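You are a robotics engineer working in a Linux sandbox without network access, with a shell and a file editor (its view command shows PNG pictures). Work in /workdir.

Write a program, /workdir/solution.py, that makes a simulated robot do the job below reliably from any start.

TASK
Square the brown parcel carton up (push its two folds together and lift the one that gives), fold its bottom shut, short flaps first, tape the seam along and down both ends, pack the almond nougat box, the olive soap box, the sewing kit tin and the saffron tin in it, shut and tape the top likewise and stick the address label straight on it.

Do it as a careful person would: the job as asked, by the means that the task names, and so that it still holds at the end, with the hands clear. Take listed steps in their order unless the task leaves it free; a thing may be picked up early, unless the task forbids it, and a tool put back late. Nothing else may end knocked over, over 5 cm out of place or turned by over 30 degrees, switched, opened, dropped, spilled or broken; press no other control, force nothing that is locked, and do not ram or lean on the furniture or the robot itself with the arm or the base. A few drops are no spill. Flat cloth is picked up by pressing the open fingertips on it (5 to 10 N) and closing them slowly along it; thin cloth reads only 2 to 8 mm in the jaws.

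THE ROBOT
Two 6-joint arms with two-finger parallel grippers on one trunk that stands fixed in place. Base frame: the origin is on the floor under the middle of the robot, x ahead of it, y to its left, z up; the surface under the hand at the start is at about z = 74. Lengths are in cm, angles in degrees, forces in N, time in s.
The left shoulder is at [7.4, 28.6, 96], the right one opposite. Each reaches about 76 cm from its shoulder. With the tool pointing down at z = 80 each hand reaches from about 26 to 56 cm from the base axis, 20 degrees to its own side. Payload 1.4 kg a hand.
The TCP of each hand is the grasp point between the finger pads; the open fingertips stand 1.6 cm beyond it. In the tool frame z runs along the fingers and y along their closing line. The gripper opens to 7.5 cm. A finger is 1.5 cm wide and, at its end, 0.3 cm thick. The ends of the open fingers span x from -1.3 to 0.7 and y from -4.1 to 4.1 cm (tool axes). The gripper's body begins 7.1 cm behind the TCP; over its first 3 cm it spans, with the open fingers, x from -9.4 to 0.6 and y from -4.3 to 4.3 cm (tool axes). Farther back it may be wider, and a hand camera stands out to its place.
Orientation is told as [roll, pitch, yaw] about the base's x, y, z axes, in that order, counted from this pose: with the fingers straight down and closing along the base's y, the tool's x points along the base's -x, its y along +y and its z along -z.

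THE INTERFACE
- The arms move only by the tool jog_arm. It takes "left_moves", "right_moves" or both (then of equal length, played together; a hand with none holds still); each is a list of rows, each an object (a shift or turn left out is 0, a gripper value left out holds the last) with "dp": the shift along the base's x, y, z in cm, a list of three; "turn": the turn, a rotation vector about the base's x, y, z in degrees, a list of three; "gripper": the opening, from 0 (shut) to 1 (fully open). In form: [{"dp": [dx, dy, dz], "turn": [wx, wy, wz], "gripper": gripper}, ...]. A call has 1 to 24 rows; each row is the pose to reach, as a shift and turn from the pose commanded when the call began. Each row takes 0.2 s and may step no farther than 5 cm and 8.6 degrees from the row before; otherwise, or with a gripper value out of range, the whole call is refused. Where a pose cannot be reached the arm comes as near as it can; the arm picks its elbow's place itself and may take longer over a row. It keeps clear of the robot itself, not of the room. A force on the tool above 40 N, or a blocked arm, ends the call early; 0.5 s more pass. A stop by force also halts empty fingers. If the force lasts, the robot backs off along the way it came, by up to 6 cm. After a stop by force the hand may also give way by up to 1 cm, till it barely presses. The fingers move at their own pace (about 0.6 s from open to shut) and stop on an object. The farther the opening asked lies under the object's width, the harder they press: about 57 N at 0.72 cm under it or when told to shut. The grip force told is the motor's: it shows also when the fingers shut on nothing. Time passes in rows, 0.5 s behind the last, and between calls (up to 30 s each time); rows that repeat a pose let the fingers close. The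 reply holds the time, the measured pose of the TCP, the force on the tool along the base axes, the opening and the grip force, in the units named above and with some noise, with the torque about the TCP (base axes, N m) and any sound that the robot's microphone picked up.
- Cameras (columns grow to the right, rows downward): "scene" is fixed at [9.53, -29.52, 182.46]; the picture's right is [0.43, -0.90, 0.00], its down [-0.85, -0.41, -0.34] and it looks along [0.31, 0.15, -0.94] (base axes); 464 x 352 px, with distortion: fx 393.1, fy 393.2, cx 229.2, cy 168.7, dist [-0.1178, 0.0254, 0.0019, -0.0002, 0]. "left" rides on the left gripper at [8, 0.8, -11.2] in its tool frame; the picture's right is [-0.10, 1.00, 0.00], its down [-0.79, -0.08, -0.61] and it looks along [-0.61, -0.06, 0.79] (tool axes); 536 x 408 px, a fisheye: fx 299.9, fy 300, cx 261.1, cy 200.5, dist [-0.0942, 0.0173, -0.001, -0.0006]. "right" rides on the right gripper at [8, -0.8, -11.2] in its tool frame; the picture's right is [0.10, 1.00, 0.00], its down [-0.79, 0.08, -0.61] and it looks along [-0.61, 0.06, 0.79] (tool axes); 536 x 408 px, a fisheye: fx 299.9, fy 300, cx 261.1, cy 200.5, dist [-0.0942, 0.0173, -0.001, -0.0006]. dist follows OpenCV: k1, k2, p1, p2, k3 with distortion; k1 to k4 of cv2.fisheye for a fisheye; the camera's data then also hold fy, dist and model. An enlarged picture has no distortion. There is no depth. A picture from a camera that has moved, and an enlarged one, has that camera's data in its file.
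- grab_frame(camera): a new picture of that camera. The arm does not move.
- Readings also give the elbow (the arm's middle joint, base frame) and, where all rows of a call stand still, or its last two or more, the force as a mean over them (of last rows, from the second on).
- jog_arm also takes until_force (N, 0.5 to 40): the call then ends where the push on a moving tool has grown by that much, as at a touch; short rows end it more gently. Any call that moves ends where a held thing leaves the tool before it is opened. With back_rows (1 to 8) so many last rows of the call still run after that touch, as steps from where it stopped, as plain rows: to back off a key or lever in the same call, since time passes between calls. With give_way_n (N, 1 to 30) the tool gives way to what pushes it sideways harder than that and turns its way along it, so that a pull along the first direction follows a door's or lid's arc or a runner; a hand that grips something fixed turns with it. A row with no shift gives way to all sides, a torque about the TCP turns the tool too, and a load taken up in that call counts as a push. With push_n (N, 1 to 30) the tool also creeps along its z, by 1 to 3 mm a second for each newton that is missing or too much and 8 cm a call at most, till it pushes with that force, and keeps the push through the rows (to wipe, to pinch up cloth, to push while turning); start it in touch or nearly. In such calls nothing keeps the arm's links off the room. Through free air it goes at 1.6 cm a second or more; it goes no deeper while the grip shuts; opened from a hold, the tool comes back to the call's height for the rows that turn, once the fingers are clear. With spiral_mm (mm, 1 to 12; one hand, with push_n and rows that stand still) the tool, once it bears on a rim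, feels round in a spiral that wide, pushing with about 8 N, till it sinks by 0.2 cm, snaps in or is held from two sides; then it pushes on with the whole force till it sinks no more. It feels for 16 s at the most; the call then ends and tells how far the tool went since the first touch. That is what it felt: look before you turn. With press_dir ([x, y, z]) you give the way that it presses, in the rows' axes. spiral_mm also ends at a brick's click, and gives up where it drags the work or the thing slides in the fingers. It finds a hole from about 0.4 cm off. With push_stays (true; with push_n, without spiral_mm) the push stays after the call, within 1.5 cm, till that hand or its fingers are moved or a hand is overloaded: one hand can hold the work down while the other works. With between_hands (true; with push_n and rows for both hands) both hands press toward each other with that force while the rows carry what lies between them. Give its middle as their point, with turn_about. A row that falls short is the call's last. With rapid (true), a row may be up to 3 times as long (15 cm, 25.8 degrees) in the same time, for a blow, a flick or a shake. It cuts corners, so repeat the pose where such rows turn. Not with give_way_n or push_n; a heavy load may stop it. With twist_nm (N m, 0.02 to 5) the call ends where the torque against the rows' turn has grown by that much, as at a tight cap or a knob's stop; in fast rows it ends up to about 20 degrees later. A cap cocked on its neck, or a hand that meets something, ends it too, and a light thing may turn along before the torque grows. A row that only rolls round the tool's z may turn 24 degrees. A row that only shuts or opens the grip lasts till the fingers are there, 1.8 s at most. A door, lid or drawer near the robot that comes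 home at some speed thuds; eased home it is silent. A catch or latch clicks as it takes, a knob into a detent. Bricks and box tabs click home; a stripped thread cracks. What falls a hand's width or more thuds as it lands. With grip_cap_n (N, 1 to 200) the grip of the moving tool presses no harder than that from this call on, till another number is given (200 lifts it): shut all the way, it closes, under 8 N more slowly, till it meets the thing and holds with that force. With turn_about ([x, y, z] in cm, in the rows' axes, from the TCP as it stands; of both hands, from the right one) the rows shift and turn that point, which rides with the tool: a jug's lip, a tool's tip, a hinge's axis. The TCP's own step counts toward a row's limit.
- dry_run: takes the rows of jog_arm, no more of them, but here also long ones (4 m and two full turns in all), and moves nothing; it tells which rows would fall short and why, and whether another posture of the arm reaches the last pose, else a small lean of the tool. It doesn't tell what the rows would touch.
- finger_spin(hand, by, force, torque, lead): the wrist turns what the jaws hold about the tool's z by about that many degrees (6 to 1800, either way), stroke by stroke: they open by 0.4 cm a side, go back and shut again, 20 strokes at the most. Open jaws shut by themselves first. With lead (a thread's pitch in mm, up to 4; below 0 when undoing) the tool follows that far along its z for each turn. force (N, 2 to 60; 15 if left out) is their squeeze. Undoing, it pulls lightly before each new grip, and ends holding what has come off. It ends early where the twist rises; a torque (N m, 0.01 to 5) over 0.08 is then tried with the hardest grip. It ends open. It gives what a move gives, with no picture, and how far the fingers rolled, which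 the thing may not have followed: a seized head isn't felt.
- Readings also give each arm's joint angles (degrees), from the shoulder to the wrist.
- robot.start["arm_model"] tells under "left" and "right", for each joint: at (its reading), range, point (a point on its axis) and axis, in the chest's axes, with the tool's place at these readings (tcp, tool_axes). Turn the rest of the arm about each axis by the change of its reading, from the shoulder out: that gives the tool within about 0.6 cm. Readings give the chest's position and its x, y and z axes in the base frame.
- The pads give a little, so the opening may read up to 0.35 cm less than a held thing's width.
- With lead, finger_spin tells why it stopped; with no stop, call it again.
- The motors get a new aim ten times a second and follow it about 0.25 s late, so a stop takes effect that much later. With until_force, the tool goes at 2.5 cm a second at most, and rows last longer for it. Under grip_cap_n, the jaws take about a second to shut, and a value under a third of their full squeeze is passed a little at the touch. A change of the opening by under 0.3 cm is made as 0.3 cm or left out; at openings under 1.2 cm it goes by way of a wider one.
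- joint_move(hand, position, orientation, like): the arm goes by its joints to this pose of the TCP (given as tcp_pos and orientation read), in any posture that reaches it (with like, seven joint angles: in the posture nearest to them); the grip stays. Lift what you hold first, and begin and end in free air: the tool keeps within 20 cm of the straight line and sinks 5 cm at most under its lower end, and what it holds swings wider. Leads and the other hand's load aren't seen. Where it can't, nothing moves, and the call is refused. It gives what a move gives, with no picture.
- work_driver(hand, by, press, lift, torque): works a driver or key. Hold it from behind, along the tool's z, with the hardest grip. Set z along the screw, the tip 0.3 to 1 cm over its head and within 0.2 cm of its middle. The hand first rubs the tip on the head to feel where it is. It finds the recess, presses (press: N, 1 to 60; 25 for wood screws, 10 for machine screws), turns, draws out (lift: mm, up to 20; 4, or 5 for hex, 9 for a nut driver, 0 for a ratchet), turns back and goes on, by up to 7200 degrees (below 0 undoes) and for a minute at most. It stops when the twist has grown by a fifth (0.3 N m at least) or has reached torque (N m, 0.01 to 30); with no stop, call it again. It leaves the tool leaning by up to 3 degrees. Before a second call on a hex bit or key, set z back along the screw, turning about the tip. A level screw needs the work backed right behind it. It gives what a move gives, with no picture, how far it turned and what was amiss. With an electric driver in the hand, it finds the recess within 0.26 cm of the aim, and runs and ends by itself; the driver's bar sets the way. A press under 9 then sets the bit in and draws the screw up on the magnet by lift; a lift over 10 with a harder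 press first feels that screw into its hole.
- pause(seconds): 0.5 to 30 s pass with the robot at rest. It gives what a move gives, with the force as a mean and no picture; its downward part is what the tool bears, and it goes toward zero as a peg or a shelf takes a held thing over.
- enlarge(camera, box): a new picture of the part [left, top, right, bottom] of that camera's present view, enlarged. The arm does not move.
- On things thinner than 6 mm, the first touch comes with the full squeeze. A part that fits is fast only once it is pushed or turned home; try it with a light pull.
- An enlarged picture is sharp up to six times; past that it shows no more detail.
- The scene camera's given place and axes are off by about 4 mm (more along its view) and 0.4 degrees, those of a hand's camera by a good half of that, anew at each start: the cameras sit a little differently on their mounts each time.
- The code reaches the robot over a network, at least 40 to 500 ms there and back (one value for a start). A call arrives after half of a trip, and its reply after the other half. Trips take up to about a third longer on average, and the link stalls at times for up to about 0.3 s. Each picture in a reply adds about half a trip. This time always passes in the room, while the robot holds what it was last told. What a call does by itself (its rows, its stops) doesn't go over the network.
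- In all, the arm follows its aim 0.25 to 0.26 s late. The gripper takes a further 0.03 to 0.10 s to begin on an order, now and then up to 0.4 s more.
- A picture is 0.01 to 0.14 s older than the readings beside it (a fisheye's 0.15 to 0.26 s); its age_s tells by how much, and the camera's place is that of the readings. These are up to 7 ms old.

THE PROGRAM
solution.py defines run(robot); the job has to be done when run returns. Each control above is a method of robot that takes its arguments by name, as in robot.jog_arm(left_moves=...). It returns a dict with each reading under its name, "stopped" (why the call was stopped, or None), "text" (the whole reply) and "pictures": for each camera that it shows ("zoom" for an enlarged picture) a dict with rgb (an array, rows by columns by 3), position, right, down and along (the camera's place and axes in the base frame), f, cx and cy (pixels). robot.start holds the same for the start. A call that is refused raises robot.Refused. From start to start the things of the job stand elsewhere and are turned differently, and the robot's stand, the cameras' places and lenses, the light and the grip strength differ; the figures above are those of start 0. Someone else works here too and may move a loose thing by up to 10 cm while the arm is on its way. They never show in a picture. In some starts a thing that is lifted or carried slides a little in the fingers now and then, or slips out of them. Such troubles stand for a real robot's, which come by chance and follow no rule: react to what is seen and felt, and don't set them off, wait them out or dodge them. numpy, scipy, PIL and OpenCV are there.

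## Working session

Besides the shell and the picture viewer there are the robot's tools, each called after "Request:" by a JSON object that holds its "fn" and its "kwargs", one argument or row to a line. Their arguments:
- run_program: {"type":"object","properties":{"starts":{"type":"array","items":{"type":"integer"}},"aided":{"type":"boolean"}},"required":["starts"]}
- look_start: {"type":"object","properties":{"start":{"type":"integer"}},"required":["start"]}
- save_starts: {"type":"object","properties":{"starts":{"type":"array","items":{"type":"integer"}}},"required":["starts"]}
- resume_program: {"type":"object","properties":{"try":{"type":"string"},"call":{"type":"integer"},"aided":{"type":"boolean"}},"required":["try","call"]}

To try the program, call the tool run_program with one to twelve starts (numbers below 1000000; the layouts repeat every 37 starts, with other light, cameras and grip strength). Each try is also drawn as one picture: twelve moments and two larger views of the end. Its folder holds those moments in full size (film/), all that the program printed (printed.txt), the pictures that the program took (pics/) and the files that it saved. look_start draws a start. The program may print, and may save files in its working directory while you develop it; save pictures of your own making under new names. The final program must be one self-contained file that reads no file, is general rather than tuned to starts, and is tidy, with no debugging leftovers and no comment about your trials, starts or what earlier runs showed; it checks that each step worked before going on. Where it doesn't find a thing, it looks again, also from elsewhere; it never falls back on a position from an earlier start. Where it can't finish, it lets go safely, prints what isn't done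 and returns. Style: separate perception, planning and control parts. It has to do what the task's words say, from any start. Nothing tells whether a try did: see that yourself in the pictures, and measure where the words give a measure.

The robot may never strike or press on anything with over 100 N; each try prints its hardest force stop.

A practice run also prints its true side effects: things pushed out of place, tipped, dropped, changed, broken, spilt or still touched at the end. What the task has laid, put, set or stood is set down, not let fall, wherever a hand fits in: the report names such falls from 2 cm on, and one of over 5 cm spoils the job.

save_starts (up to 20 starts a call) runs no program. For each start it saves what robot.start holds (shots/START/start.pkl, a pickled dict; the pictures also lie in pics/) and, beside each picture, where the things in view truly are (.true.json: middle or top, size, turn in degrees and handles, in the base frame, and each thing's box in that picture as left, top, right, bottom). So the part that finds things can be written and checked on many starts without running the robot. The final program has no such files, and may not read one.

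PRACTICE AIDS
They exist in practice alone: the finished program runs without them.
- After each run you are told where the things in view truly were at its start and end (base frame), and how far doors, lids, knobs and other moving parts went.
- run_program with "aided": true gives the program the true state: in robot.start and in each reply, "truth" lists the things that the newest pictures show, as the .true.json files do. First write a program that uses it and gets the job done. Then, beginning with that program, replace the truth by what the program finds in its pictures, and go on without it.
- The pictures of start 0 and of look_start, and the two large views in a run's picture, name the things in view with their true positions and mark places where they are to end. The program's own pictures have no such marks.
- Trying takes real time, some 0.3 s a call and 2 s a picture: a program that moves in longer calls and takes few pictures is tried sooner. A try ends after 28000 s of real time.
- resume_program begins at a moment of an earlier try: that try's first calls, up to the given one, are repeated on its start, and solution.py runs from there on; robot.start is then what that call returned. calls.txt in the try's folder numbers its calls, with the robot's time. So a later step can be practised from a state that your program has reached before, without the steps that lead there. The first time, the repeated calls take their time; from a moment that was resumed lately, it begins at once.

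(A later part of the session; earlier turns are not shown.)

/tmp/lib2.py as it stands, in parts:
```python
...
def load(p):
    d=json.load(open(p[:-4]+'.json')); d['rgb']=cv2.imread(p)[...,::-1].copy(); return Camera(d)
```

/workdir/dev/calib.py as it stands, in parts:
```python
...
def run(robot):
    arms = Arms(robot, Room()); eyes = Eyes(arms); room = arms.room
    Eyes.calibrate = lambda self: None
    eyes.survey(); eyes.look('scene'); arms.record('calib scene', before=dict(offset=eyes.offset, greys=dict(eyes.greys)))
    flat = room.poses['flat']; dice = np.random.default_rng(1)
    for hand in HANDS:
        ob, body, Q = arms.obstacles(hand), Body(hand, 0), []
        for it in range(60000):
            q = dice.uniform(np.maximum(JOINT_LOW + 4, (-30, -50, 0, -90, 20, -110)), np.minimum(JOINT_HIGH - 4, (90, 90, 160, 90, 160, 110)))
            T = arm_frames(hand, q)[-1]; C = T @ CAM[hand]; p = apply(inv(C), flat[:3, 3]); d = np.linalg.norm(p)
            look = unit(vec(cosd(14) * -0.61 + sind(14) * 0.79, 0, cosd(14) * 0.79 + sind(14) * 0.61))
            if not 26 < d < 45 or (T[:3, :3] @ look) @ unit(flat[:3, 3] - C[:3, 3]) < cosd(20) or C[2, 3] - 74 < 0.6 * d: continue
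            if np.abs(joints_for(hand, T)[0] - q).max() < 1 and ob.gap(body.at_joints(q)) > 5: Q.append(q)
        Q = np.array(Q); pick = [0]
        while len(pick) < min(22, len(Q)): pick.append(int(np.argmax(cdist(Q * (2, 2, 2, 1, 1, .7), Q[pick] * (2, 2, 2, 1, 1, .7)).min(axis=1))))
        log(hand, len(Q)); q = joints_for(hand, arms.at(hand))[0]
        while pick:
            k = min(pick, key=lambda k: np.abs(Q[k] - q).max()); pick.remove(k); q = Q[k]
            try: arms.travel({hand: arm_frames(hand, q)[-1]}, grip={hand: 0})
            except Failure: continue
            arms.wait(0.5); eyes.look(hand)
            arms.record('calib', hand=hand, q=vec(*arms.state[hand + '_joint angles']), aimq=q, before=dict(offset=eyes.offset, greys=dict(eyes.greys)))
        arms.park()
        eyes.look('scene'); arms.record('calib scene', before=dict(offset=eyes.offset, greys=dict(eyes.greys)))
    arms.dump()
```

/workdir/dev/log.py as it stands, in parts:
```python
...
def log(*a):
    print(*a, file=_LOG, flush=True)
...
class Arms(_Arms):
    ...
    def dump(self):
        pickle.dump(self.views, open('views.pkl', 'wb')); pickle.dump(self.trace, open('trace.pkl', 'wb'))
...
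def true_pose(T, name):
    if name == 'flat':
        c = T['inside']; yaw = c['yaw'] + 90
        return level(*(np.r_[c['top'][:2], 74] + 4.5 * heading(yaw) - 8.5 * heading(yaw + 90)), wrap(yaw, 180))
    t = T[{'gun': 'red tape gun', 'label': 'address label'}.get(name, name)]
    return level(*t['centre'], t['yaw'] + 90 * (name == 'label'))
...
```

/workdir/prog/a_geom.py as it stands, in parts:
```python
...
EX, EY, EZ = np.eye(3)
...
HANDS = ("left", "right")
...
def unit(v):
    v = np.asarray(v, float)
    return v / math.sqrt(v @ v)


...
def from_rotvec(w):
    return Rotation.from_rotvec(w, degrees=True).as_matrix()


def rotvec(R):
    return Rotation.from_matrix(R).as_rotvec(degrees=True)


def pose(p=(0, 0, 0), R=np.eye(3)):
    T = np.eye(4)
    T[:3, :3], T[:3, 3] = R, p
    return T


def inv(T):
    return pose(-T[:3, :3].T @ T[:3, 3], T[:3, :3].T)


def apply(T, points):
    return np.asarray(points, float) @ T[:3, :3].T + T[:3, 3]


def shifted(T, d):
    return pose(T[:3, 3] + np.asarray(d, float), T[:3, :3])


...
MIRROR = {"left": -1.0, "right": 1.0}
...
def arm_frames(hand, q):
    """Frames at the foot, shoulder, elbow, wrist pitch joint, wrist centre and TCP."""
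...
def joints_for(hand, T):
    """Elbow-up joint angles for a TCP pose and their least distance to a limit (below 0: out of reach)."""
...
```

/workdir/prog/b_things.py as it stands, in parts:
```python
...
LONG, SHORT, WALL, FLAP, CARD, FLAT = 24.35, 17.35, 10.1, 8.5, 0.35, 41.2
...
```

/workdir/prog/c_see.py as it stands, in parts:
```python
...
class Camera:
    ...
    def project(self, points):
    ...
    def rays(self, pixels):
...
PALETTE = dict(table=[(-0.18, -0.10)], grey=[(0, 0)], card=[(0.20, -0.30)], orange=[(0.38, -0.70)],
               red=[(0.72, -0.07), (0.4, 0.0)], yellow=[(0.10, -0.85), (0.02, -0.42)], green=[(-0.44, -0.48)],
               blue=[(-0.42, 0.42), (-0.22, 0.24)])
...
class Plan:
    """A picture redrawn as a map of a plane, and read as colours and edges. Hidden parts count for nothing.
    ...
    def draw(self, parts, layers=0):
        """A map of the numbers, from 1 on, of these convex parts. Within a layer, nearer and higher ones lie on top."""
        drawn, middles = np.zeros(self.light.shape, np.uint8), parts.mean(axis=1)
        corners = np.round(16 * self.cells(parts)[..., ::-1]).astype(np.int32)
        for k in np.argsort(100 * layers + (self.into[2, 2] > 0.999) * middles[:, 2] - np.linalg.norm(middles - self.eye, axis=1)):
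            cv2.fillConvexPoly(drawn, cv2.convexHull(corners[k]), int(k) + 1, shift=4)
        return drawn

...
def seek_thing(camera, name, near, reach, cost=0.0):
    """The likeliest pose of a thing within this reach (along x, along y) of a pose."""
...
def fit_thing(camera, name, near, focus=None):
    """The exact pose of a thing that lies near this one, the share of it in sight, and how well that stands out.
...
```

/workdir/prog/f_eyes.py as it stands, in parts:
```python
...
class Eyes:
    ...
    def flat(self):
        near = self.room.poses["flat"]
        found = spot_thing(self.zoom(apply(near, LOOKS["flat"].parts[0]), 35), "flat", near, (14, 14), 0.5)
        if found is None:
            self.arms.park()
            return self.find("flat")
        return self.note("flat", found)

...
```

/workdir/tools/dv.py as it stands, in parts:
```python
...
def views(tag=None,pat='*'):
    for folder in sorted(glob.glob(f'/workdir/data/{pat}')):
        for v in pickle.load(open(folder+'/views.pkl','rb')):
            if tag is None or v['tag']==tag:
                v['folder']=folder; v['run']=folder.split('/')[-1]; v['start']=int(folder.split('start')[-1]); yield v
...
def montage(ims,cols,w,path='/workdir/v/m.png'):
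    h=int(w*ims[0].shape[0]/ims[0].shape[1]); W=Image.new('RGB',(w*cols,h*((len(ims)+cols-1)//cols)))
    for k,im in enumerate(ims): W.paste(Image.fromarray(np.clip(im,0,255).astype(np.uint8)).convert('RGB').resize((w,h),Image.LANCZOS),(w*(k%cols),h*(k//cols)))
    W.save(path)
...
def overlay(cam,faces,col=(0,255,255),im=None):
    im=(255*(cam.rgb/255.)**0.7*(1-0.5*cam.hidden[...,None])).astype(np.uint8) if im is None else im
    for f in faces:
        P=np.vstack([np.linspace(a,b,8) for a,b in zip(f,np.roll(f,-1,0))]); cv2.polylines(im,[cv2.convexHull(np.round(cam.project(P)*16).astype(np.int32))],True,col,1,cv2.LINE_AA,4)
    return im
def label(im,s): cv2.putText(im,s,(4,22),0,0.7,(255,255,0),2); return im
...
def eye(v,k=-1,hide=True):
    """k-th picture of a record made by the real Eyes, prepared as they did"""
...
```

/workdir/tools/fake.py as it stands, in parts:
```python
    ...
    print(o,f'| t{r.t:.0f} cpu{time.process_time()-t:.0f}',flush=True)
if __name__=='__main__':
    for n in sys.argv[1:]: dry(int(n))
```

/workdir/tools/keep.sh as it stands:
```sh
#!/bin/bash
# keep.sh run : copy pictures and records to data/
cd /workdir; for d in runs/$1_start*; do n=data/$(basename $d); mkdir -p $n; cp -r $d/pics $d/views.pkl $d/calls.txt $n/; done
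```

Request:
{"fn": "run_program", "kwargs": {
  "starts": [44,9,54,41],
  "aided": true
}}

```text
start 44: the program ran to its end; ended at 283 s after 150 calls; force stops 0; side effects: none; picture: runs/135_start44/film.png
truly, at the start (base frame, cm): brown parcel carton middle [46.0, 4.5, 74.2], turned -90.0 degrees; almond nougat box middle [60.4, -43.7, 75.3], turned -1.0 degrees; brown parcel carton inside top [41.5, 4.5, 82.8], turned -90.0 degrees; olive soap box middle [39.0, -31.2, 75.7], turned -88.0 degrees; sewing kit tin middle [51.2, -30.5, 75.2], turned -71.0 degrees; saffron tin middle [36.4, -46.7, 75.2], turned -98.0 degrees; address label middle [50.5, 42.5, 81.5], turned -90.0 degrees; softener insert middle [42.5, -53.6, 75.9], turned -87.0 degrees; label feeder middle [53.1, 42.5, 77.7], turned -90.0 degrees; drawer front panel middle [38.3, -70.0, 77.6], turned -90.0 degrees; red tape gun middle [49.4, 26.5, 76.9], turned 0.0 degrees; liquid detergent gate middle [55.0, -54.0, 76.8], turned -85.0 degrees; brown parcel carton left bottom flap middle [37.0, 8.0, 74.9], turned to 0.0 degrees (shut 90.0, open 0.0); brown parcel carton right bottom flap middle [37.0, -16.0, 74.5], turned to -0.0 degrees (shut 90.0, open 0.0); soap drawer body middle [54.6, -70.0, 76.4], turned -90.0 degrees; brown parcel carton left wall middle [46.0, 8.0, 74.9], turned to 2.0 degrees (shut 90.0, open 0.0)
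truly, at the end (base frame, cm): almond nougat box middle [60.4, -43.7, 75.3], turned -1.0 degrees; brown parcel carton inside top [41.5, 4.5, 82.8], turned -90.0 degrees; olive soap box middle [39.0, -31.2, 75.7], turned -88.0 degrees; sewing kit tin middle [51.2, -30.5, 75.2], turned -71.0 degrees; saffron tin middle [36.4, -46.7, 75.2], turned -98.0 degrees; address label middle [50.5, 42.5, 81.5], turned -90.0 degrees; softener insert middle [42.5, -53.6, 75.9], turned -87.0 degrees; drawer front panel middle [38.3, -70.0, 77.6], turned -90.0 degrees; brown parcel carton left bottom flap middle [37.0, 8.0, 74.9], turned to 0.0 degrees (shut 90.0, open 0.0); red tape gun middle [49.4, 26.5, 76.9], turned 0.0 degrees; brown parcel carton front bottom flap middle [36.6, 4.5, 74.2], turned to 0.0 degrees (shut 90.0, open 0.0); label feeder middle [53.1, 42.5, 77.7], turned -90.0 degrees; brown parcel carton left wall middle [46.0, 8.0, 74.9], turned to 2.0 degrees (shut 90.0, open 0.0)
truly, parts that move: brown parcel carton left bottom flap turns from 90 (shut) to 0 (open) degrees: 0 at the start, 0 to 0 on the way, 0 at the end; brown parcel carton right bottom flap turns from 90 (shut) to 0 (open) degrees: -0 at the start, -0 to -0 on the way, -0 at the end; brown parcel carton left wall turns from 90 (shut) to 0 (open) degrees: 2 at the start, 2 to 2 on the way, 2 at the end; brown parcel carton front bottom flap turns from 90 (shut) to 0 (open) degrees: 0 at the start, 0 to 0 on the way, 0 at the end; brown parcel carton left top flap turns from 90 (shut) to 0 (open) degrees: 0 at the start, 0 to 0 on the way, 0 at the end; brown parcel carton front top flap turns from 90 (shut) to 0 (open) degrees: 0 at the start, 0 to 0 on the way, 0 at the end; brown parcel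 carton back bottom flap turns from 90 (shut) to 0 (open) degrees: 0 at the start, 0 to 0 on the way, 0 at the end; brown parcel carton back wall turns from 90 (shut) to 0 (open) degrees: 178 at the start, 178 to 178 on the way, 178 at the end

start 9: the program ran to its end; ended at 257 s after 151 calls; force stops 0; side effects: none; picture: runs/135_start9/film.png
truly, at the start (base frame, cm): brown parcel carton middle [43.9, -1.9, 74.2], turned -86.0 degrees; almond nougat box middle [34.4, -49.7, 75.3], turned 109.0 degrees; brown parcel carton inside top [39.4, -2.2, 82.8], turned -86.0 degrees; olive soap box middle [52.8, -48.6, 75.7], turned -166.0 degrees; sewing kit tin middle [40.9, -35.6, 75.2], turned -76.0 degrees; saffron tin middle [62.1, -41.5, 75.2], turned -94.0 degrees; address label middle [46.7, 39.0, 81.5], turned -98.0 degrees; brown parcel carton back bottom flap middle [35.7, -19.5, 75.2], turned to 0.0 degrees (shut 90.0, open 0.0); brown parcel carton back wall middle [45.1, -18.8, 75.2], turned to 178.0 degrees (shut 90.0, open 0.0); label feeder middle [49.3, 38.6, 77.7], turned -98.0 degrees; brown parcel carton front bottom flap middle [34.5, -2.5, 74.2], turned to 0.0 degrees (shut 90.0, open 0.0); brown parcel carton back top flap middle [54.5, -18.1, 75.2], turned to 0.0 degrees (shut 90.0, open 0.0); red tape gun middle [47.7, 20.4, 76.9], turned -2.0 degrees; brown parcel carton left bottom flap middle [34.7, 1.0, 74.9], turned to 0.0 degrees (shut 90.0, open 0.0); brown parcel carton left wall middle [43.6, 1.6, 74.9], turned to 2.0 degrees (shut 90.0, open 0.0); brown parcel carton front top flap middle [53.3, -1.2, 74.2], turned to 0.0 degrees (shut 90.0, open 0.0)
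truly, at the end (base frame, cm): brown parcel carton middle [43.9, -1.9, 74.2], turned -86.0 degrees; almond nougat box middle [34.4, -49.7, 75.3], turned 109.0 degrees; brown parcel carton inside top [39.4, -2.2, 82.8], turned -86.0 degrees; olive soap box middle [52.8, -48.6, 75.7], turned -166.0 degrees; sewing kit tin middle [40.9, -35.6, 75.2], turned -76.0 degrees; saffron tin middle [62.1, -41.5, 75.2], turned -94.0 degrees; address label middle [46.7, 39.0, 81.5], turned -98.0 degrees; label feeder middle [49.3, 38.6, 77.7], turned -98.0 degrees; red tape gun middle [47.7, 20.4, 76.9], turned -2.0 degrees; brown parcel carton left bottom flap middle [34.7, 1.0, 74.9], turned to 0.0 degrees (shut 90.0, open 0.0)
truly, parts that move: brown parcel carton back bottom flap turns from 90 (shut) to 0 (open) degrees: 0 at the start, 0 to 0 on the way, 0 at the end; brown parcel carton back wall turns from 90 (shut) to 0 (open) degrees: 178 at the start, 178 to 178 on the way, 178 at the end; brown parcel carton front bottom flap turns from 90 (shut) to 0 (open) degrees: 0 at the start, 0 to 0 on the way, 0 at the end; brown parcel carton back top flap turns from 90 (shut) to 0 (open) degrees: 0 at the start, 0 to 0 on the way, 0 at the end; brown parcel carton left bottom flap turns from 90 (shut) to 0 (open) degrees: 0 at the start, 0 to 0 on the way, 0 at the end; brown parcel carton left wall turns from 90 (shut) to 0 (open) degrees: 2 at the start, 2 to 2 on the way, 2 at the end; brown parcel carton front top flap turns from 90 (shut) to 0 (open) degrees: 0 at the start, 0 to 0 on the way, 0 at the end; brown parcel carton left top flap turns from 90 (shut) to 0 (open) degrees: 0 at the start, 0 to 0 on the way, 0 at the end

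start 54: the program ran to its end; ended at 256 s after 157 calls; force stops 0; side effects: none; picture: runs/135_start54/film.png
truly, at the start (base frame, cm): almond nougat box middle [45.5, -45.2, 75.3], turned -98.0 degrees; brown parcel carton inside top [43.3, -5.7, 82.8], turned -79.0 degrees; olive soap box middle [61.1, -38.1, 75.7], turned -139.0 degrees; sewing kit tin middle [69.4, -49.5, 75.2], turned 84.0 degrees; saffron tin middle [69.7, -25.8, 75.2], turned -154.0 degrees; address label middle [61.8, 37.8, 81.5], turned -107.0 degrees; brown parcel carton left bottom flap middle [38.2, -3.1, 74.9], turned to 0.0 degrees (shut 90.0, open 0.0); brown parcel carton front bottom flap middle [38.5, -6.6, 74.2], turned to 0.0 degrees (shut 90.0, open 0.0); brown parcel carton left wall middle [47.0, -1.4, 74.9], turned to 2.0 degrees (shut 90.0, open 0.0); softener insert middle [52.5, -58.6, 75.9], turned -87.0 degrees; drawer front panel middle [48.3, -75.0, 77.6], turned -90.0 degrees; brown parcel carton left top flap middle [55.9, 0.3, 74.9], turned to 0.0 degrees (shut 90.0, open 0.0); brown parcel carton back bottom flap middle [41.7, -23.3, 75.2], turned to 0.0 degrees (shut 90.0, open 0.0); brown parcel carton front top flap middle [56.9, -3.1, 74.2], turned to 0.0 degrees (shut 90.0, open 0.0); brown parcel carton right bottom flap middle [42.7, -26.6, 74.5], turned to -0.0 degrees (shut 90.0, open 0.0); brown parcel carton back wall middle [50.9, -21.5, 75.2], turned to 178.0 degrees (shut 90.0, open 0.0)
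truly, at the end (base frame, cm): brown parcel carton middle [47.7, -4.8, 74.2], turned -79.0 degrees; almond nougat box middle [45.5, -45.2, 75.3], turned -98.0 degrees; brown parcel carton inside top [43.3, -5.7, 82.8], turned -79.0 degrees; olive soap box middle [61.1, -38.1, 75.7], turned -139.0 degrees; sewing kit tin middle [69.4, -49.5, 75.2], turned 84.0 degrees; saffron tin middle [69.7, -25.8, 75.2], turned -154.0 degrees; address label middle [61.8, 37.8, 81.5], turned -107.0 degrees; brown parcel carton right bottom flap middle [42.7, -26.6, 74.5], turned to -0.0 degrees (shut 90.0, open 0.0); brown parcel carton back bottom flap middle [41.7, -23.3, 75.2], turned to 0.0 degrees (shut 90.0, open 0.0)
truly, parts that move: brown parcel carton left bottom flap turns from 90 (shut) to 0 (open) degrees: 0 at the start, 0 to 0 on the way, 0 at the end; brown parcel carton front bottom flap turns from 90 (shut) to 0 (open) degrees: 0 at the start, 0 to 0 on the way, 0 at the end; brown parcel carton left wall turns from 90 (shut) to 0 (open) degrees: 2 at the start, 2 to 2 on the way, 2 at the end; brown parcel carton left top flap turns from 90 (shut) to 0 (open) degrees: 0 at the start, 0 to 0 on the way, 0 at the end; brown parcel carton back bottom flap turns from 90 (shut) to 0 (open) degrees: 0 at the start, 0 to 0 on the way, 0 at the end; brown parcel carton front top flap turns from 90 (shut) to 0 (open) degrees: 0 at the start, 0 to 0 on the way, 0 at the end; brown parcel carton right bottom flap turns from 90 (shut) to 0 (open) degrees: -0 at the start, -0 to -0 on the way, -0 at the end; brown parcel carton back wall turns from 90 (shut) to 0 (open) degrees: 178 at the start, 178 to 178 on the way, 178 at the end

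start 41: the program ran to its end; ended at 231 s after 150 calls; force stops 0; side effects: none; picture: runs/135_start41/film.png
truly, at the start (base frame, cm): brown parcel carton middle [34.4, -6.9, 74.2], turned -106.0 degrees; almond nougat box middle [46.7, -52.8, 75.3], turned 112.0 degrees; brown parcel carton inside top [30.1, -5.7, 82.8], turned -106.0 degrees; olive soap box middle [35.0, -48.8, 75.7], turned 1.0 degrees; sewing kit tin middle [24.9, -42.7, 75.2], turned 164.0 degrees; saffron tin middle [53.7, -35.8, 75.2], turned -25.0 degrees; address label middle [50.4, 31.7, 81.5], turned -70.0 degrees; brown parcel carton right wall middle [28.8, -26.6, 74.5], turned to 2.0 degrees (shut 90.0, open 0.0); brown parcel carton back top flap middle [38.8, -25.8, 75.2], turned to 0.0 degrees (shut 90.0, open 0.0); brown parcel carton back wall middle [29.8, -23.2, 75.2], turned to 178.0 degrees (shut 90.0, open 0.0); brown parcel carton right bottom flap middle [20.1, -24.2, 74.5], turned to -0.0 degrees (shut 90.0, open 0.0); label feeder middle [52.8, 32.6, 77.7], turned -70.0 degrees; brown parcel carton back bottom flap middle [20.7, -20.7, 75.2], turned to 0.0 degrees (shut 90.0, open 0.0); red tape gun middle [40.0, 14.9, 76.9], turned -2.0 degrees; softener insert middle [32.5, -63.6, 75.9], turned -87.0 degrees; liquid detergent gate middle [45.0, -64.0, 76.8], turned -85.0 degrees
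truly, at the end (base frame, cm): brown parcel carton middle [34.4, -6.9, 74.2], turned -106.0 degrees; almond nougat box middle [46.7, -52.8, 75.3], turned 112.0 degrees; brown parcel carton inside top [30.1, -5.7, 82.8], turned -106.0 degrees; olive soap box middle [35.0, -48.8, 75.7], turned 1.0 degrees; sewing kit tin middle [24.9, -42.7, 75.2], turned 164.0 degrees; saffron tin middle [53.7, -35.8, 75.2], turned -25.0 degrees; address label middle [50.4, 31.7, 81.5], turned -70.0 degrees; softener insert middle [32.5, -63.6, 75.9], turned -87.0 degrees; red tape gun middle [40.0, 14.9, 76.9], turned -2.0 degrees; brown parcel carton back bottom flap middle [20.7, -20.7, 75.2], turned to 0.0 degrees (shut 90.0, open 0.0); brown parcel carton right wall middle [28.8, -26.6, 74.5], turned to 2.0 degrees (shut 90.0, open 0.0); brown parcel carton back wall middle [29.8, -23.2, 75.2], turned to 178.0 degrees (shut 90.0, open 0.0); label feeder middle [52.8, 32.6, 77.7], turned -70.0 degrees; drawer front panel middle [28.3, -80.0, 77.6], turned -90.0 degrees; brown parcel carton right top flap middle [37.4, -29.1, 74.5], turned to -0.0 degrees (shut 90.0, open 0.0); brown parcel carton left bottom flap middle [26.7, -1.1, 74.9], turned to 0.0 degrees (shut 90.0, open 0.0)
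truly, parts that move: brown parcel carton right wall turns from 90 (shut) to 0 (open) degrees: 2 at the start, 2 to 2 on the way, 2 at the end; brown parcel carton back top flap turns from 90 (shut) to 0 (open) degrees: 0 at the start, 0 to 0 on the way, 0 at the end; brown parcel carton back wall turns from 90 (shut) to 0 (open) degrees: 178 at the start, 178 to 178 on the way, 178 at the end; brown parcel carton right bottom flap turns from 90 (shut) to 0 (open) degrees: -0 at the start, -0 to -0 on the way, -0 at the end; brown parcel carton back bottom flap turns from 90 (shut) to 0 (open) degrees: 0 at the start, 0 to 0 on the way, 0 at the end; brown parcel carton left bottom flap turns from 90 (shut) to 0 (open) degrees: 0 at the start, 0 to 0 on the way, 0 at the end; brown parcel carton right top flap turns from 90 (shut) to 0 (open) degrees: -0 at the start, -0 to -0 on the way, -0 at the end; brown parcel carton front bottom flap turns from 90 (shut) to 0 (open) degrees: 0 at the start, 0 to 0 on the way, 0 at the end
```

```bash
cd /workdir; tools/keep.sh 135; cat > /tmp/cal.py <<'EOF'
exec(open('/workdir/tools/dv.py').read())
def slab(x0,x1,y0,y1,z0,z1):
    return [(x,y,z+d) for x in (x0,x1) for y,z in ((y0,z0),(y1,z1)) for d in (-CARD/2,CARD/2)]
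def flat_parts(gap=0.25,lo=13.65,sh=13.25,end=20.5):
    P=[]
    for y0,y1,z0,z1,tip in ((-3.5,end,.18,.18,lo),(3.5,end,1.18,.58,sh),(-end,3.5,1.18,1.18,lo),(-end,-3.5,.78,.18,sh)):
        P+=[slab(-5.05,5.05,y0,y1,z0,z1),slab(-tip,tip,y0+gap,y1-gap,z0,z1)]
    return np.array(P)
FLAT_PARTS=flat_parts()
def true_flat(T):
    return true_pose(T,'flat')
def edge_points(camera,flat,reach,parts=FLAT_PARTS):
    cell=0.1
    plan=Plan(camera,flat@pose((0,0,0.7)),(15+reach,22+reach),cell)
    inside=(plan.draw(apply(flat,parts))>0).astype(np.uint8)
    smooth=cv2.GaussianBlur(inside.astype(np.float32),(0,0),2.5)
    rim=max(cv2.findContours(inside,cv2.RETR_EXTERNAL,cv2.CHAIN_APPROX_NONE)[0],key=len)[::8,0,::-1]
    normals=-np.column_stack([g[tuple(rim.T)] for g in np.gradient(smooth)]); normals/=np.linalg.norm(normals,axis=1,keepdims=True)+1e-9
    n=round(reach/cell); steps=np.arange(-n,n+1)
    lines=np.moveaxis(rim[:,None]+steps[:,None]*normals[:,None],-1,0)
    along=lambda layer: ndimage.map_coordinates(layer.astype(np.float32),lines,order=1)
    green=along(plan.tints@unit(np.subtract(*PALETTE['table'],*PALETTE['card']))); light=along(np.log(plan.light+12))
    table,card,seen=along(plan.colours['table']),along(plan.colours['card']),along(plan.seen)
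    out=[]
    for k in range(len(rim)):
        c=np.argmax(np.convolve(table[k]-0.5,np.r_[np.ones(5),-np.ones(5)],'same')[7:-7])+7
        if seen[k,max(c-9,0):c+9].min()<1 or table[k,c+3:c+7].mean()<0.7 or card[k,max(c-12,0):c-2].max()<0.7: continue
        slope=np.gradient(green[k])**2*1.0+np.gradient(light[k])**2*0.3
        w=slope[c-3:c+4]; at=c-3+(w**2)@np.arange(7)/(w**2).sum()
        model=np.interp(-0.5,-along(smooth)[k,n-4:n+5],steps[n-4:n+5])
        P=lambda s: apply(inv(plan.into),(*(plan.low+cell*(rim[k]+s*normals[k])),0))
        out.append((*camera.project(P(at-n)),*P(model),*(flat[:3,:2]@normals[k])))
    return np.array(out).reshape(-1,8)
def residuals(camera,T,E):
    d=camera.rays(E[:,:2])@camera.T[:3,:3]@T[:3,:3].T
    P=T[:3,3]+d*((E[:,4]-T[2,3])/d[:,2])[:,None]
    return ((P-E[:,2:5])*E[:,5:]).sum(1)
def fit_cam(camera,flat,parts=FLAT_PARTS):
    T0=camera.T.copy()
    seen=seek_thing(camera,'flat',flat,(8,8),0.5); seen=fit_thing(camera,'flat',seen)[0]
    camera.T=flat@inv(seen)@camera.T
    for reach in (3.0,2.0,1.4,1.4):
        E=edge_points(camera,flat,reach,parts)
        if len(E)<15: return None
        mv=lambda v: shifted(T0@pose(R=from_rotvec(v[3:])),v[:3])
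        v0=np.r_[camera.T[:3,3]-T0[:3,3],rotvec(T0[:3,:3].T@camera.T[:3,:3])]
        r=optimize.least_squares(lambda v: np.r_[residuals(camera,mv(v),E)/0.1,v/(3,3,3,8,8,8)],v0,loss='soft_l1')
        camera.T=mv(r.x)
    return T0,camera.T.copy(),E,r.fun[:-6]*0.1,np.linalg.inv(r.jac.T@r.jac)
if __name__=='__main__':
    ims=[]; R=[]
    for v in views('calib','135*'):
        cam=eye(v); flat=true_flat(next(views('calib scene',v['run']))['truth']); f=fit_cam(cam,flat)
        if f is None: continue
        T0,T,E,res,cov=f; tool=v['at'][v['hand']]; real=T@inv(T0)@tool
        R.append(dict(run=v['run'],hand=v['hand'],q=v['q'],aimq=v['aimq'],tool=tool,real=real,T0=T0,T=T,E=E,cov=cov,n=v['n'],flat=flat,rays=cam.rays(E[:,:2])@cam.T[:3,:3],mad=np.median(abs(res))))
        if len(ims)<12 and len(R)%4==1:
            im=overlay(cam,[])
            for e,r in zip(E,res): cv2.circle(im,tuple(np.round(e[:2]).astype(int)),2,(0,255,255) if abs(r)<.15 else (255,0,0) if r>0 else (0,0,255),-1)
            ims.append(label(im,f'{len(E)} {np.median(abs(res)):.2f}'))
    pickle.dump(R,open('/tmp/R.pkl','wb')); montage(ims[:9],3,536)
    for r in R[:44:2]: print(r['hand'][0],np.round(r['q']).astype(int),len(r['E']),'%.2f'%r['mad'],np.round((r['real']-r['tool'])[:3,3],1),np.round(rotvec(r['tool'][:3,:3].T@r['real'][:3,:3]),1),np.round(np.sqrt(np.diag(r['cov'])).max(),2))
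EOF
export OMP_NUM_THREADS=1 OPENBLAS_NUM_THREADS=1; time python3 /tmp/cal.py
```

```text
l [ 38  16   0 107  41  51  15] 109 0.05 [ 0.4  1.2 -0.6] [-3.2  2.5 -0.4] 0.14
l [ 43  33   0  88  38  50 -40] 56 0.04 [-0.7  6.9 -1.6] [-6.   4.5  1.8] 1.36
l [ 63  27   0  55  76  84 -10] 89 0.04 [ 0.6  1.6 -0.6] [-1.5  4.4  1.8] 0.37
l [50 52  0 50 59 72 45] 96 0.03 [-0.1  1.1 -0.8] [-4.8  0.9  1. ] 0.22
l [ 71  48   0  62  65 113  88] 76 0.04 [ 0.4  1.5 -0.5] [-3.4 -2.7  3.9] 0.22
l [ 68   6   0 130  -2 114  77] 66 0.02 [-0.4 -1.6  0.6] [-8.9 -1.1  2.2] 2.33
l [35 39  0 88 34 33 70] 98 0.04 [ 0.3  0.1 -0.7] [-4.  -1.7 -1.5] 0.42
l [ 54  15   0  90  58 103 -27] 81 0.06 [-2.6  1.6 -1.8] [-6.5  2.   2.2] 0.81
l [ 61  31   0  74  69 107 -92] 118 0.02 [0.7 0.8 0.4] [4.  2.5 3.2] 0.22
l [  36   41    0   63   56   52 -109] 118 0.03 [ 0.4  1.  -1. ] [ 4.4  0.9 -0.3] 0.13
r [ -5 -14   0 141  41  46 -72] 69 0.04 [-2.1 -5.1  0.4] [ 1.7 -1.6 -2.6] 0.36
r [ 35 -44   0 150  52 106 -50] 58 0.03 [-0.8  0.8 -1.7] [ 4.7 -0.2 -1.1] 1.97
r [ 65  46   0  78  80 138 -94] 110 0.03 [-0.9 -0.   0.3] [ 1.1 -0.5  0.8] 0.53
r [ 74   8   0  92  82 115 -10] 74 0.03 [-1.2  0.3 -0.1] [ 0.  -1.5 -0.5] 0.5
r [ 85 -18   0 127  74 104  38] 19 0.04 [ 4.8  2.1 -2.2] [-2.   1.4  1. ] 4.26
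r [10  7  0 94 80 84 98] 67 0.02 [0.5 0.  0.5] [-0.9  1.  -1.5] 0.67
r [ 60 -41   0 137  64 124 109] 59 0.02 [-0.8  1.1  0.6] [-0.5  0.  -0.4] 0.81
r [  0 -49   0 132  61  62  51] 65 0.02 [-1.1  0.6  0.9] [-1.7 -1.9 -2.6] 0.33
r [-30  30   0 128  71  37  10] 97 0.04 [-0.2 -0.4  0.1] [-0.8 -1.1 -3.2] 0.18
r [ 15  15   0 121  51  88   6] 89 0.04 [-0.4 -0.2 -0.4] [-2.2 -2.9 -1.1] 0.4
r [ 87 -36   0 146  69 142 -80] 131 0.03 [-1.1  0.4  0.2] [-0.1 -0.3 -0.3] 0.24
l [ 27  39   0  65  82  76 -44] 111 0.03 [ 0.2  0.2 -0.3] [0.9 0.3 4.6] 0.54
real	2m47.530s
user	2m33.189s
sys	0m14.220s
```

View /workdir/v/m.png

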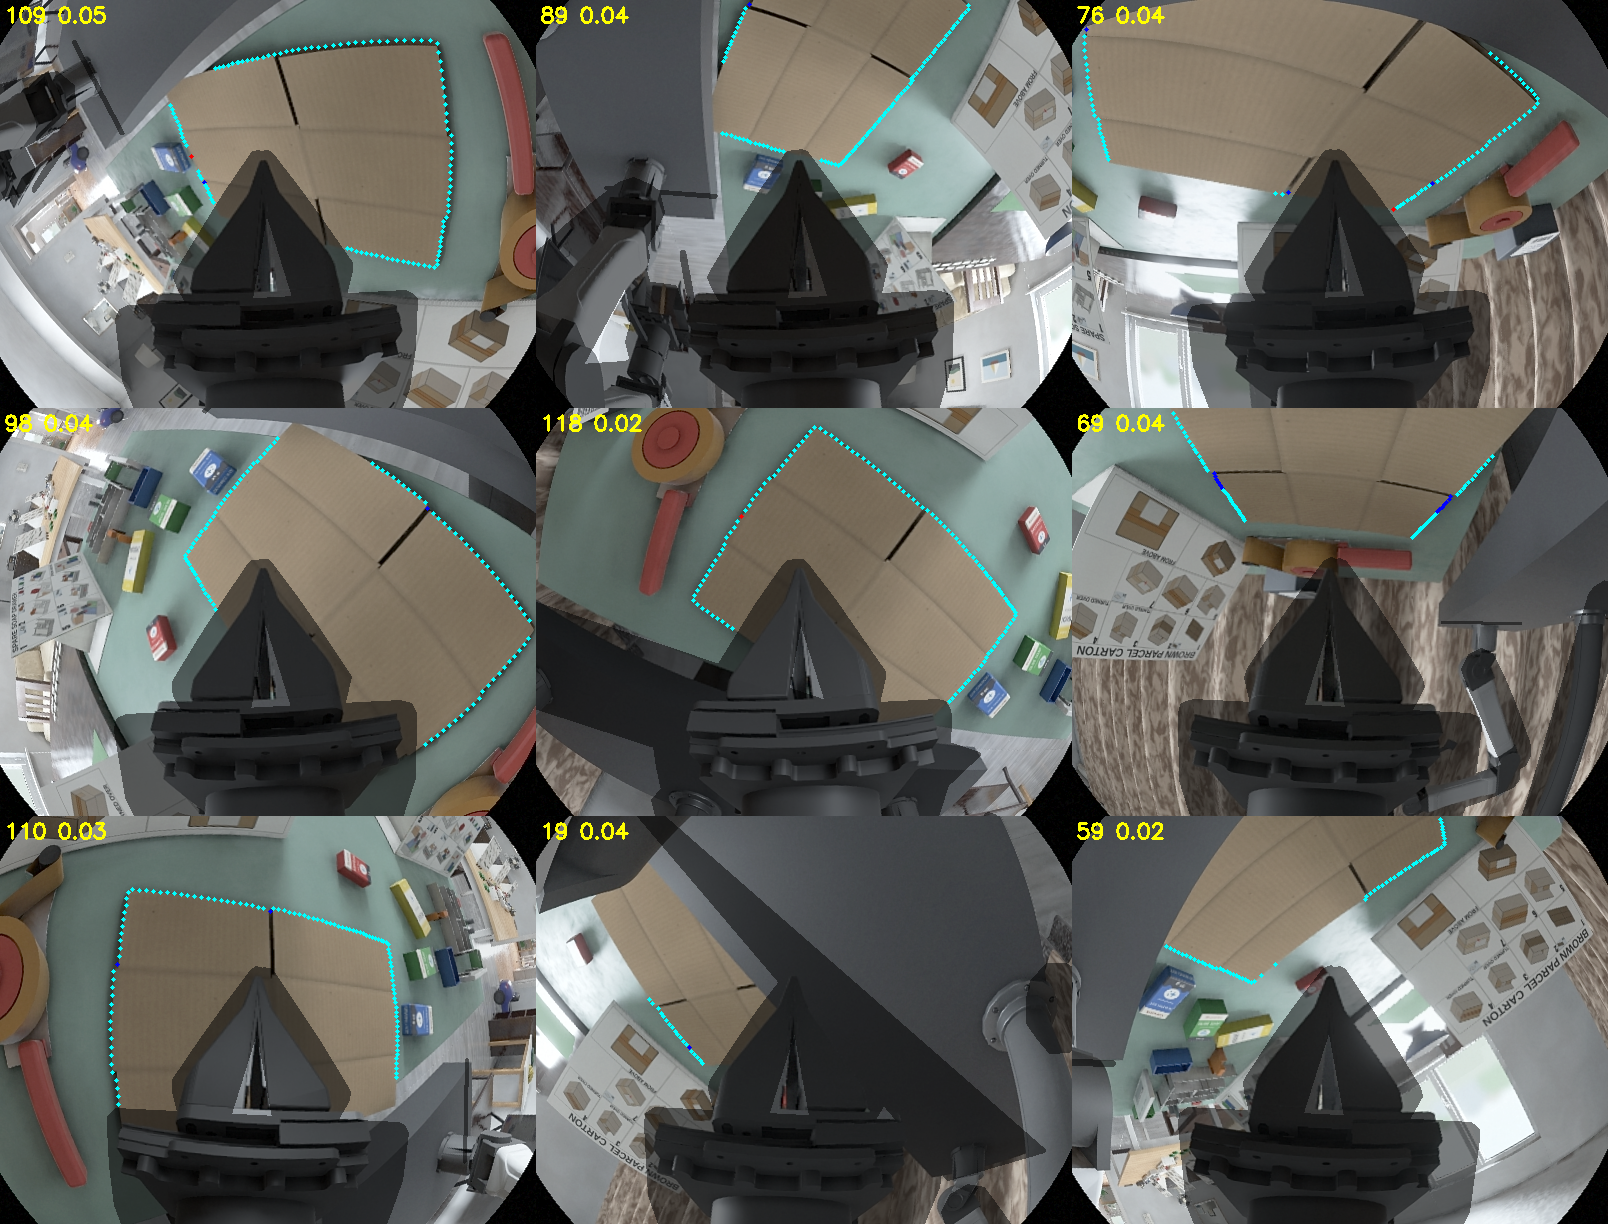

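```bash
cd /workdir; cat > /tmp/cal2.py <<'EOF'
exec(open('/workdir/tools/lib.py').read())
R=pickle.load(open('/tmp/R.pkl','rb'))
def gravity(hand,q):
    foot,sh,el,pi,wr,tcp=arm_frames(hand,q); m=MIRROR[hand]
    masses=[(1.4,apply(sh,(0,0,13.2)),1),(1.0,apply(el,(12.3,0,5)),2),(0.45,apply(pi,(5,0,3)),3),(0.4,wr[:3,3],4),(0.8,apply(tcp,(-3,0,-9)),5)]
    J=[(foot,m*EZ),(sh,EY),(el,EY),(pi,EY),(wr,-m*EZ),(wr,m*EX)]
    return np.array([sum((T[:3,:3]@a)@np.cross((p-T[:3,3])/100,-9.81*M*EZ) for M,p,k in masses if k>=i) for i,(T,a) in enumerate(J)])
if __name__=='__main__':
  for run in ('135_start44','135_start9'):
    for hand in HANDS:
        print(run,hand)
        for r in R:
            if r['run']==run and r['hand']==hand and np.sqrt(np.diag(r['cov'])).max()<0.32:
                q=joints_for(hand,r['tool'])[0]; print(np.round(q).astype(int),'dq',np.round(joints_for(hand,r['real'])[0]-q,1),'g',np.round(gravity(hand,q)[1:],1),'lag',np.round(r['aimq']-q,1))
EOF
python3 /tmp/cal2.py | sed 's/  */ /g'
```

```text
135_start44 left
[ 51 6 97 51 104 4] dq [-0.1 2. -1.4 2. -0.1 -5.3] g [ 7. 6.1 0.8 -0.1 0. ] lag [ 0.2 -0.4 0.4 -0.6 0.2 0.1]
[ 56 -3 131 25 96 -45] dq [ -7.4 -3.6 0.3 6.2 -6.2 -11.7] g [ 5.3 5.8 0.8 -0.1 0. ] lag [-0.2 -0.4 0.2 0. -0.3 -0.2]
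[ 69 15 139 -24 141 -94] dq [-1.3 2.3 1.1 -3.3 -1.6 -8.3] g [ 7. 4.7 1.2 -0.3 0.1] lag [ 0.2 0.3 -0.4 -0.1 0.4 -0.7]
[ 37 20 110 23 81 -105] dq [-0.4 1.8 -2.1 3. -0.7 -6.1] g [ 8.8 5.8 0.9 -0. 0.1] lag [-0.1 0.1 -0. 0. -0.2 -0.2]
[ 61 31 74 69 107 -93] dq [-0.4 2.8 -3. 3.3 -0.3 -5.6] g [10.1 5.7 0.3 -0.3 0. ] lag [ 0.3 0.6 -1. 0.7 0.3 0.6]
[ 38 71 22 76 86 -94] dq [-0.3 1.2 -1. 2.6 -0.6 -6.1] g [13.9 5.7 0.5 -0.1 0. ] lag [-0. 0.3 -0.9 0.4 -0.2 0.3]
[ 56 35 80 48 108 78] dq [-0.9 1.7 -1.9 2.7 -0.9 -6.5] g [10.9 5.9 0.6 -0.1 -0. ] lag [-0. -0.4 0.2 -0.1 -0. 0.4]
[ 6 79 22 77 37 103] dq [ 0. -3. 6.8 -2.3 -0.7 -5.5] g [14.1 5.5 0.2 0.5 0. ] lag [-0. 0.9 -3.6 5.9 0.3 -0.3]
[ -5 31 103 55 24 53] dq [ 0.1 1.3 -2. 1.7 -0.8 -4.2] g [ 9.1 4.6 -0.1 0.6 -0. ] lag [ 0.2 -0.5 0. -0.4 -0.9 0.4]
[ -6 16 152 -47 30 96] dq [ 0.1 4.5 -1.2 -2.8 -1.5 -4.7] g [ 6.1 3.7 1.2 0.3 -0.1] lag [ 0.2 0. -0.6 0.4 -0.4 0.5]
135_start44 right
[ 43 19 84 53 102 -57] dq [-0.2 0.6 0.1 -0.1 1.4 -0.5] g [ 9. 6.1 0.7 -0.2 0. ] lag [ 0.2 0.4 -0.6 0.6 0.3 0.3]
[ 61 60 52 81 144 -98] dq [ 0.1 1.3 -0.5 -0.2 2.6 -0. ] g [12.7 5.2 -0.1 -0.5 -0. ] lag [ 0.2 0.9 -0.6 0.6 0.4 -0.1]
[ 61 25 126 0 125 -97] dq [ 0. 1.4 -0.7 -0.2 1.8 -1. ] g [ 8.3 4.6 0.9 -0.4 0. ] lag [-0.1 -0.4 0.2 -0. -0.4 0.1]
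[ 35 -7 141 7 94 -109] dq [ 0.7 1.8 -0.6 -0.3 2. 0.1] g [ 4.9 6. 1.2 -0.1 0.1] lag [-0.3 -0.5 0.4 -0. -0.4 -0.2]
[ 81 0 136 53 148 -99] dq [-0.3 0.9 0.8 -1.8 2.7 -0.7] g [ 4.6 4.5 -0.1 -0.6 -0. ] lag [ 0.3 0.2 -0.5 0.5 0.3 0.3]
[ 19 48 61 60 62 -108] dq [ 1. 1.9 -2.4 1.3 1.9 0.9] g [12.3 5.8 0.5 0.2 0. ] lag [-0.1 0.5 -0.5 0.4 -0.3 0. ]
[ 59 42 67 82 127 4] dq [ 0.4 1.8 -1.3 0.5 2.8 0.6] g [10.9 5.1 -0.3 -0.4 0.1] lag [ 0.2 0.4 -0.3 0.3 0.1 0.2]
[ 53 20 86 78 111 77] dq [ 0.9 0.9 0.2 -0.1 2.9 0.7] g [ 8.3 5.4 0. -0.1 0. ] lag [-0.2 -0.4 -0.2 0.1 -0.4 0.6]
[ 37 41 58 68 84 104] dq [ 0. 0.2 0.6 0.1 1.7 -0.9] g [11.6 5.9 0.6 0.2 -0. ] lag [-0.1 0.6 -0.6 0.2 -0.3 0.4]
[-12 45 78 70 31 85] dq [ 0.8 1.4 -0.5 -0.1 1.4 0.3] g [11.1 5. -0.2 0.6 0. ] lag [-0.2 -0.2 0. 0.1 -0.5 -0.2]
[ 26 12 143 -25 69 86] dq [-0.1 1.2 -0.6 0.4 1.7 -0.2] g [ 6.6 4.9 1.3 0.2 -0.1] lag [ 0.2 -0.3 0.3 -0.4 -0. 0.2]
[ 2 -29 158 19 54 70] dq [ 1. 0.1 -0.2 0.7 2.4 0.6] g [ 1.6 5.8 0.9 0.4 -0.1] lag [-0.2 -0.5 0.3 0.3 -0.3 -0.2]
[ 32 0 105 50 77 106] dq [-0.2 0.3 0.6 0. 1.8 -0.7] g [ 6.2 6.2 0.9 0.2 -0. ] lag [ 0.2 0.3 -0.5 0.1 0.1 0.2]
[ 57 -4 128 20 117 104] dq [-0. 0.4 0.9 -0.8 2.1 -0.8] g [ 5.5 6.2 1.1 -0.1 -0.1] lag [ 0.4 -0.2 0.2 -0.3 0.6 -0.1]
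[ 55 -43 155 14 116 99] dq [ 0.3 0.8 0.8 -1.1 2. -0.8] g [ 0.9 6.8 1.4 -0.1 -0.1] lag [-0.4 -0.2 0.4 -0.6 -0.5 -0.3]
135_start9 left
[ 51 5 98 50 103 4] dq [ 1.6 -1. 1.2 -0.5 2.4 -1.5] g [ 6.9 6.1 0.8 -0.1 0. ] lag [ 0.3 0.6 -0.5 0. 0.3 -0.2]
[36 32 96 18 72 13] dq [ 0.8 -0.8 1.1 -0.7 1.8 -2.6] g [10.5 6. 1. 0.2 -0. ] lag [-0.2 0.3 -0. -0.6 -0.5 0.1]
[ 18 8 121 13 33 52] dq [ 0.7 -1.6 2.2 -1.8 1.3 -2.7] g [ 7.1 5.8 0.9 0.4 -0.1] lag [-0.3 -0.2 0. 0.2 -0.5 0.1]
[ 65 29 68 57 110 37] dq [ 1.9 1. -0.6 0.4 2.9 -1.1] g [10.3 6.1 0.8 -0.1 -0. ] lag [ 0.3 -0.2 -0.1 -0.1 0.5 -0.1]
[33 65 36 80 64 4] dq [ 0.8 -3.2 6. -4.2 1.8 -1.9] g [13.2 5.3 -0. 0.3 -0. ] lag [-0.1 0.7 -0.8 0.5 -0.2 -0.3]
[ 4 53 67 84 33 21] dq [ 0.3 -3.1 5.6 -4.7 0.7 -2.9] g [11.6 4.7 -0.5 0.5 -0.1] lag [-0.1 -0.7 0.9 -0.3 -0.5 0.3]
[ 27 40 65 82 76 -44] dq [ 0.7 -1.2 1.3 -1.5 2.1 -1.6] g [10.8 5.2 -0.2 0.1 -0. ] lag [ 0.1 -0.5 0.2 -0.1 0.5 -0.1]
[ 61 31 70 72 103 -71] dq [ 1.3 0.1 0.2 -0.7 2.3 -1.4] g [10.1 5.7 0.3 -0.2 0. ] lag [ 0.1 -0.4 0.3 -0. 0.4 -0.2]
[ 81 32 90 45 145 -90] dq [ 0.8 1.1 -1.3 0.8 1.9 -1.8] g [10.2 5.6 0.4 -0.5 0. ] lag [ 0.3 -0. 0.9 -1. 0.5 -0.6]
[ 55 29 119 -13 118 -90] dq [ 1.2 -0.2 0.6 -1.2 2.4 -3. ] g [ 9.4 5.2 1.2 -0.3 0.1] lag [-0.1 0.4 -0.6 0.3 -0.2 -0.2]
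[ 32 0 119 42 68 -91] dq [ 0.4 -0.9 1.1 -1.5 1.4 -2.3] g [5.9 5.9 0.7 0.1 0. ] lag [-0.2 0.1 -0.4 0. -0.2 0.1]
[ 38 69 25 75 86 -94] dq [ 0.7 0.8 -2. 0.4 2.1 -2.6] g [13.8 5.7 0.5 -0.1 0. ] lag [-0.1 1.7 -3.5 1.7 -0.3 -0.2]
[ 58 13 121 10 106 93] dq [ 1.9 0.4 -0.1 -0.1 2.6 -2.1] g [ 7.8 5.8 1.1 -0.1 -0.1] lag [ 0.2 -0.4 0.4 -0.5 0.2 0.3]
135_start9 right
[-28 7 125 66 47 2] dq [ 2. 3.7 -4.1 2.9 -1.5 2.9] g [ 5.4 4.4 -0.5 0.4 -0.1] lag [ 0.5 -0.3 -0.1 0.1 -0.2 0.1]
[17 31 72 66 74 36] dq [-1.3 5.3 -7.2 7.3 -0.8 -1.3] g [10.2 5.7 0.3 0.2 -0. ] lag [ 0.2 -0.1 0.3 0.1 0.2 0.6]
[-2 69 43 76 43 55] dq [ 0.1 15.4 -29.7 19.4 -0.5 0.2] g [13.3 5.2 -0.2 0.5 -0. ] lag [-0.2 0.5 -1.1 3. -0.3 0.1]
[-30 54 72 77 34 99] dq [ 1.1 6.3 -9.4 7.7 -1.6 0.9] g [11.7 4.6 -0.4 0.5 0.1] lag [-0.1 -0.3 0. -0.4 -0.3 0.7]
[ 40 25 95 57 122 101] dq [ -2.7 9.2 -15.3 12.8 -2.4 -3.3] g [ 9.1 5.5 0.2 -0.2 -0. ] lag [-0.2 0.4 -0.2 0.1 0.4 -0.1]
[ 69 32 94 61 145 -46] dq [-3.2 -1.1 3.7 -2.9 0.1 -5.9] g [ 9.5 4.9 -0.1 -0.5 0.1] lag [ 0. -0.4 0.1 -0.2 0.2 -0.5]
[ 12 23 99 47 66 -80] dq [-4.4 -5.5 10.4 -3.7 -1.1 -5. ] g [9. 5.6 0.4 0.1 0. ] lag [-0.2 -0.7 0.6 -0.5 -0.4 0.1]
[ 81 0 136 54 148 -99] dq [-4.7 -0.3 2.6 -3.1 0.9 -7.3] g [ 4.5 4.5 -0.1 -0.6 -0. ] lag [-0.1 0.6 -0.4 -0.2 0.4 -0.5]
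[ 61 60 53 81 144 -98] dq [-2.5 0.1 1.3 0.6 0.3 -3.3] g [12.7 5.2 -0.2 -0.5 -0. ] lag [-0. 0.9 -1.1 0.4 0.8 -0.3]
```

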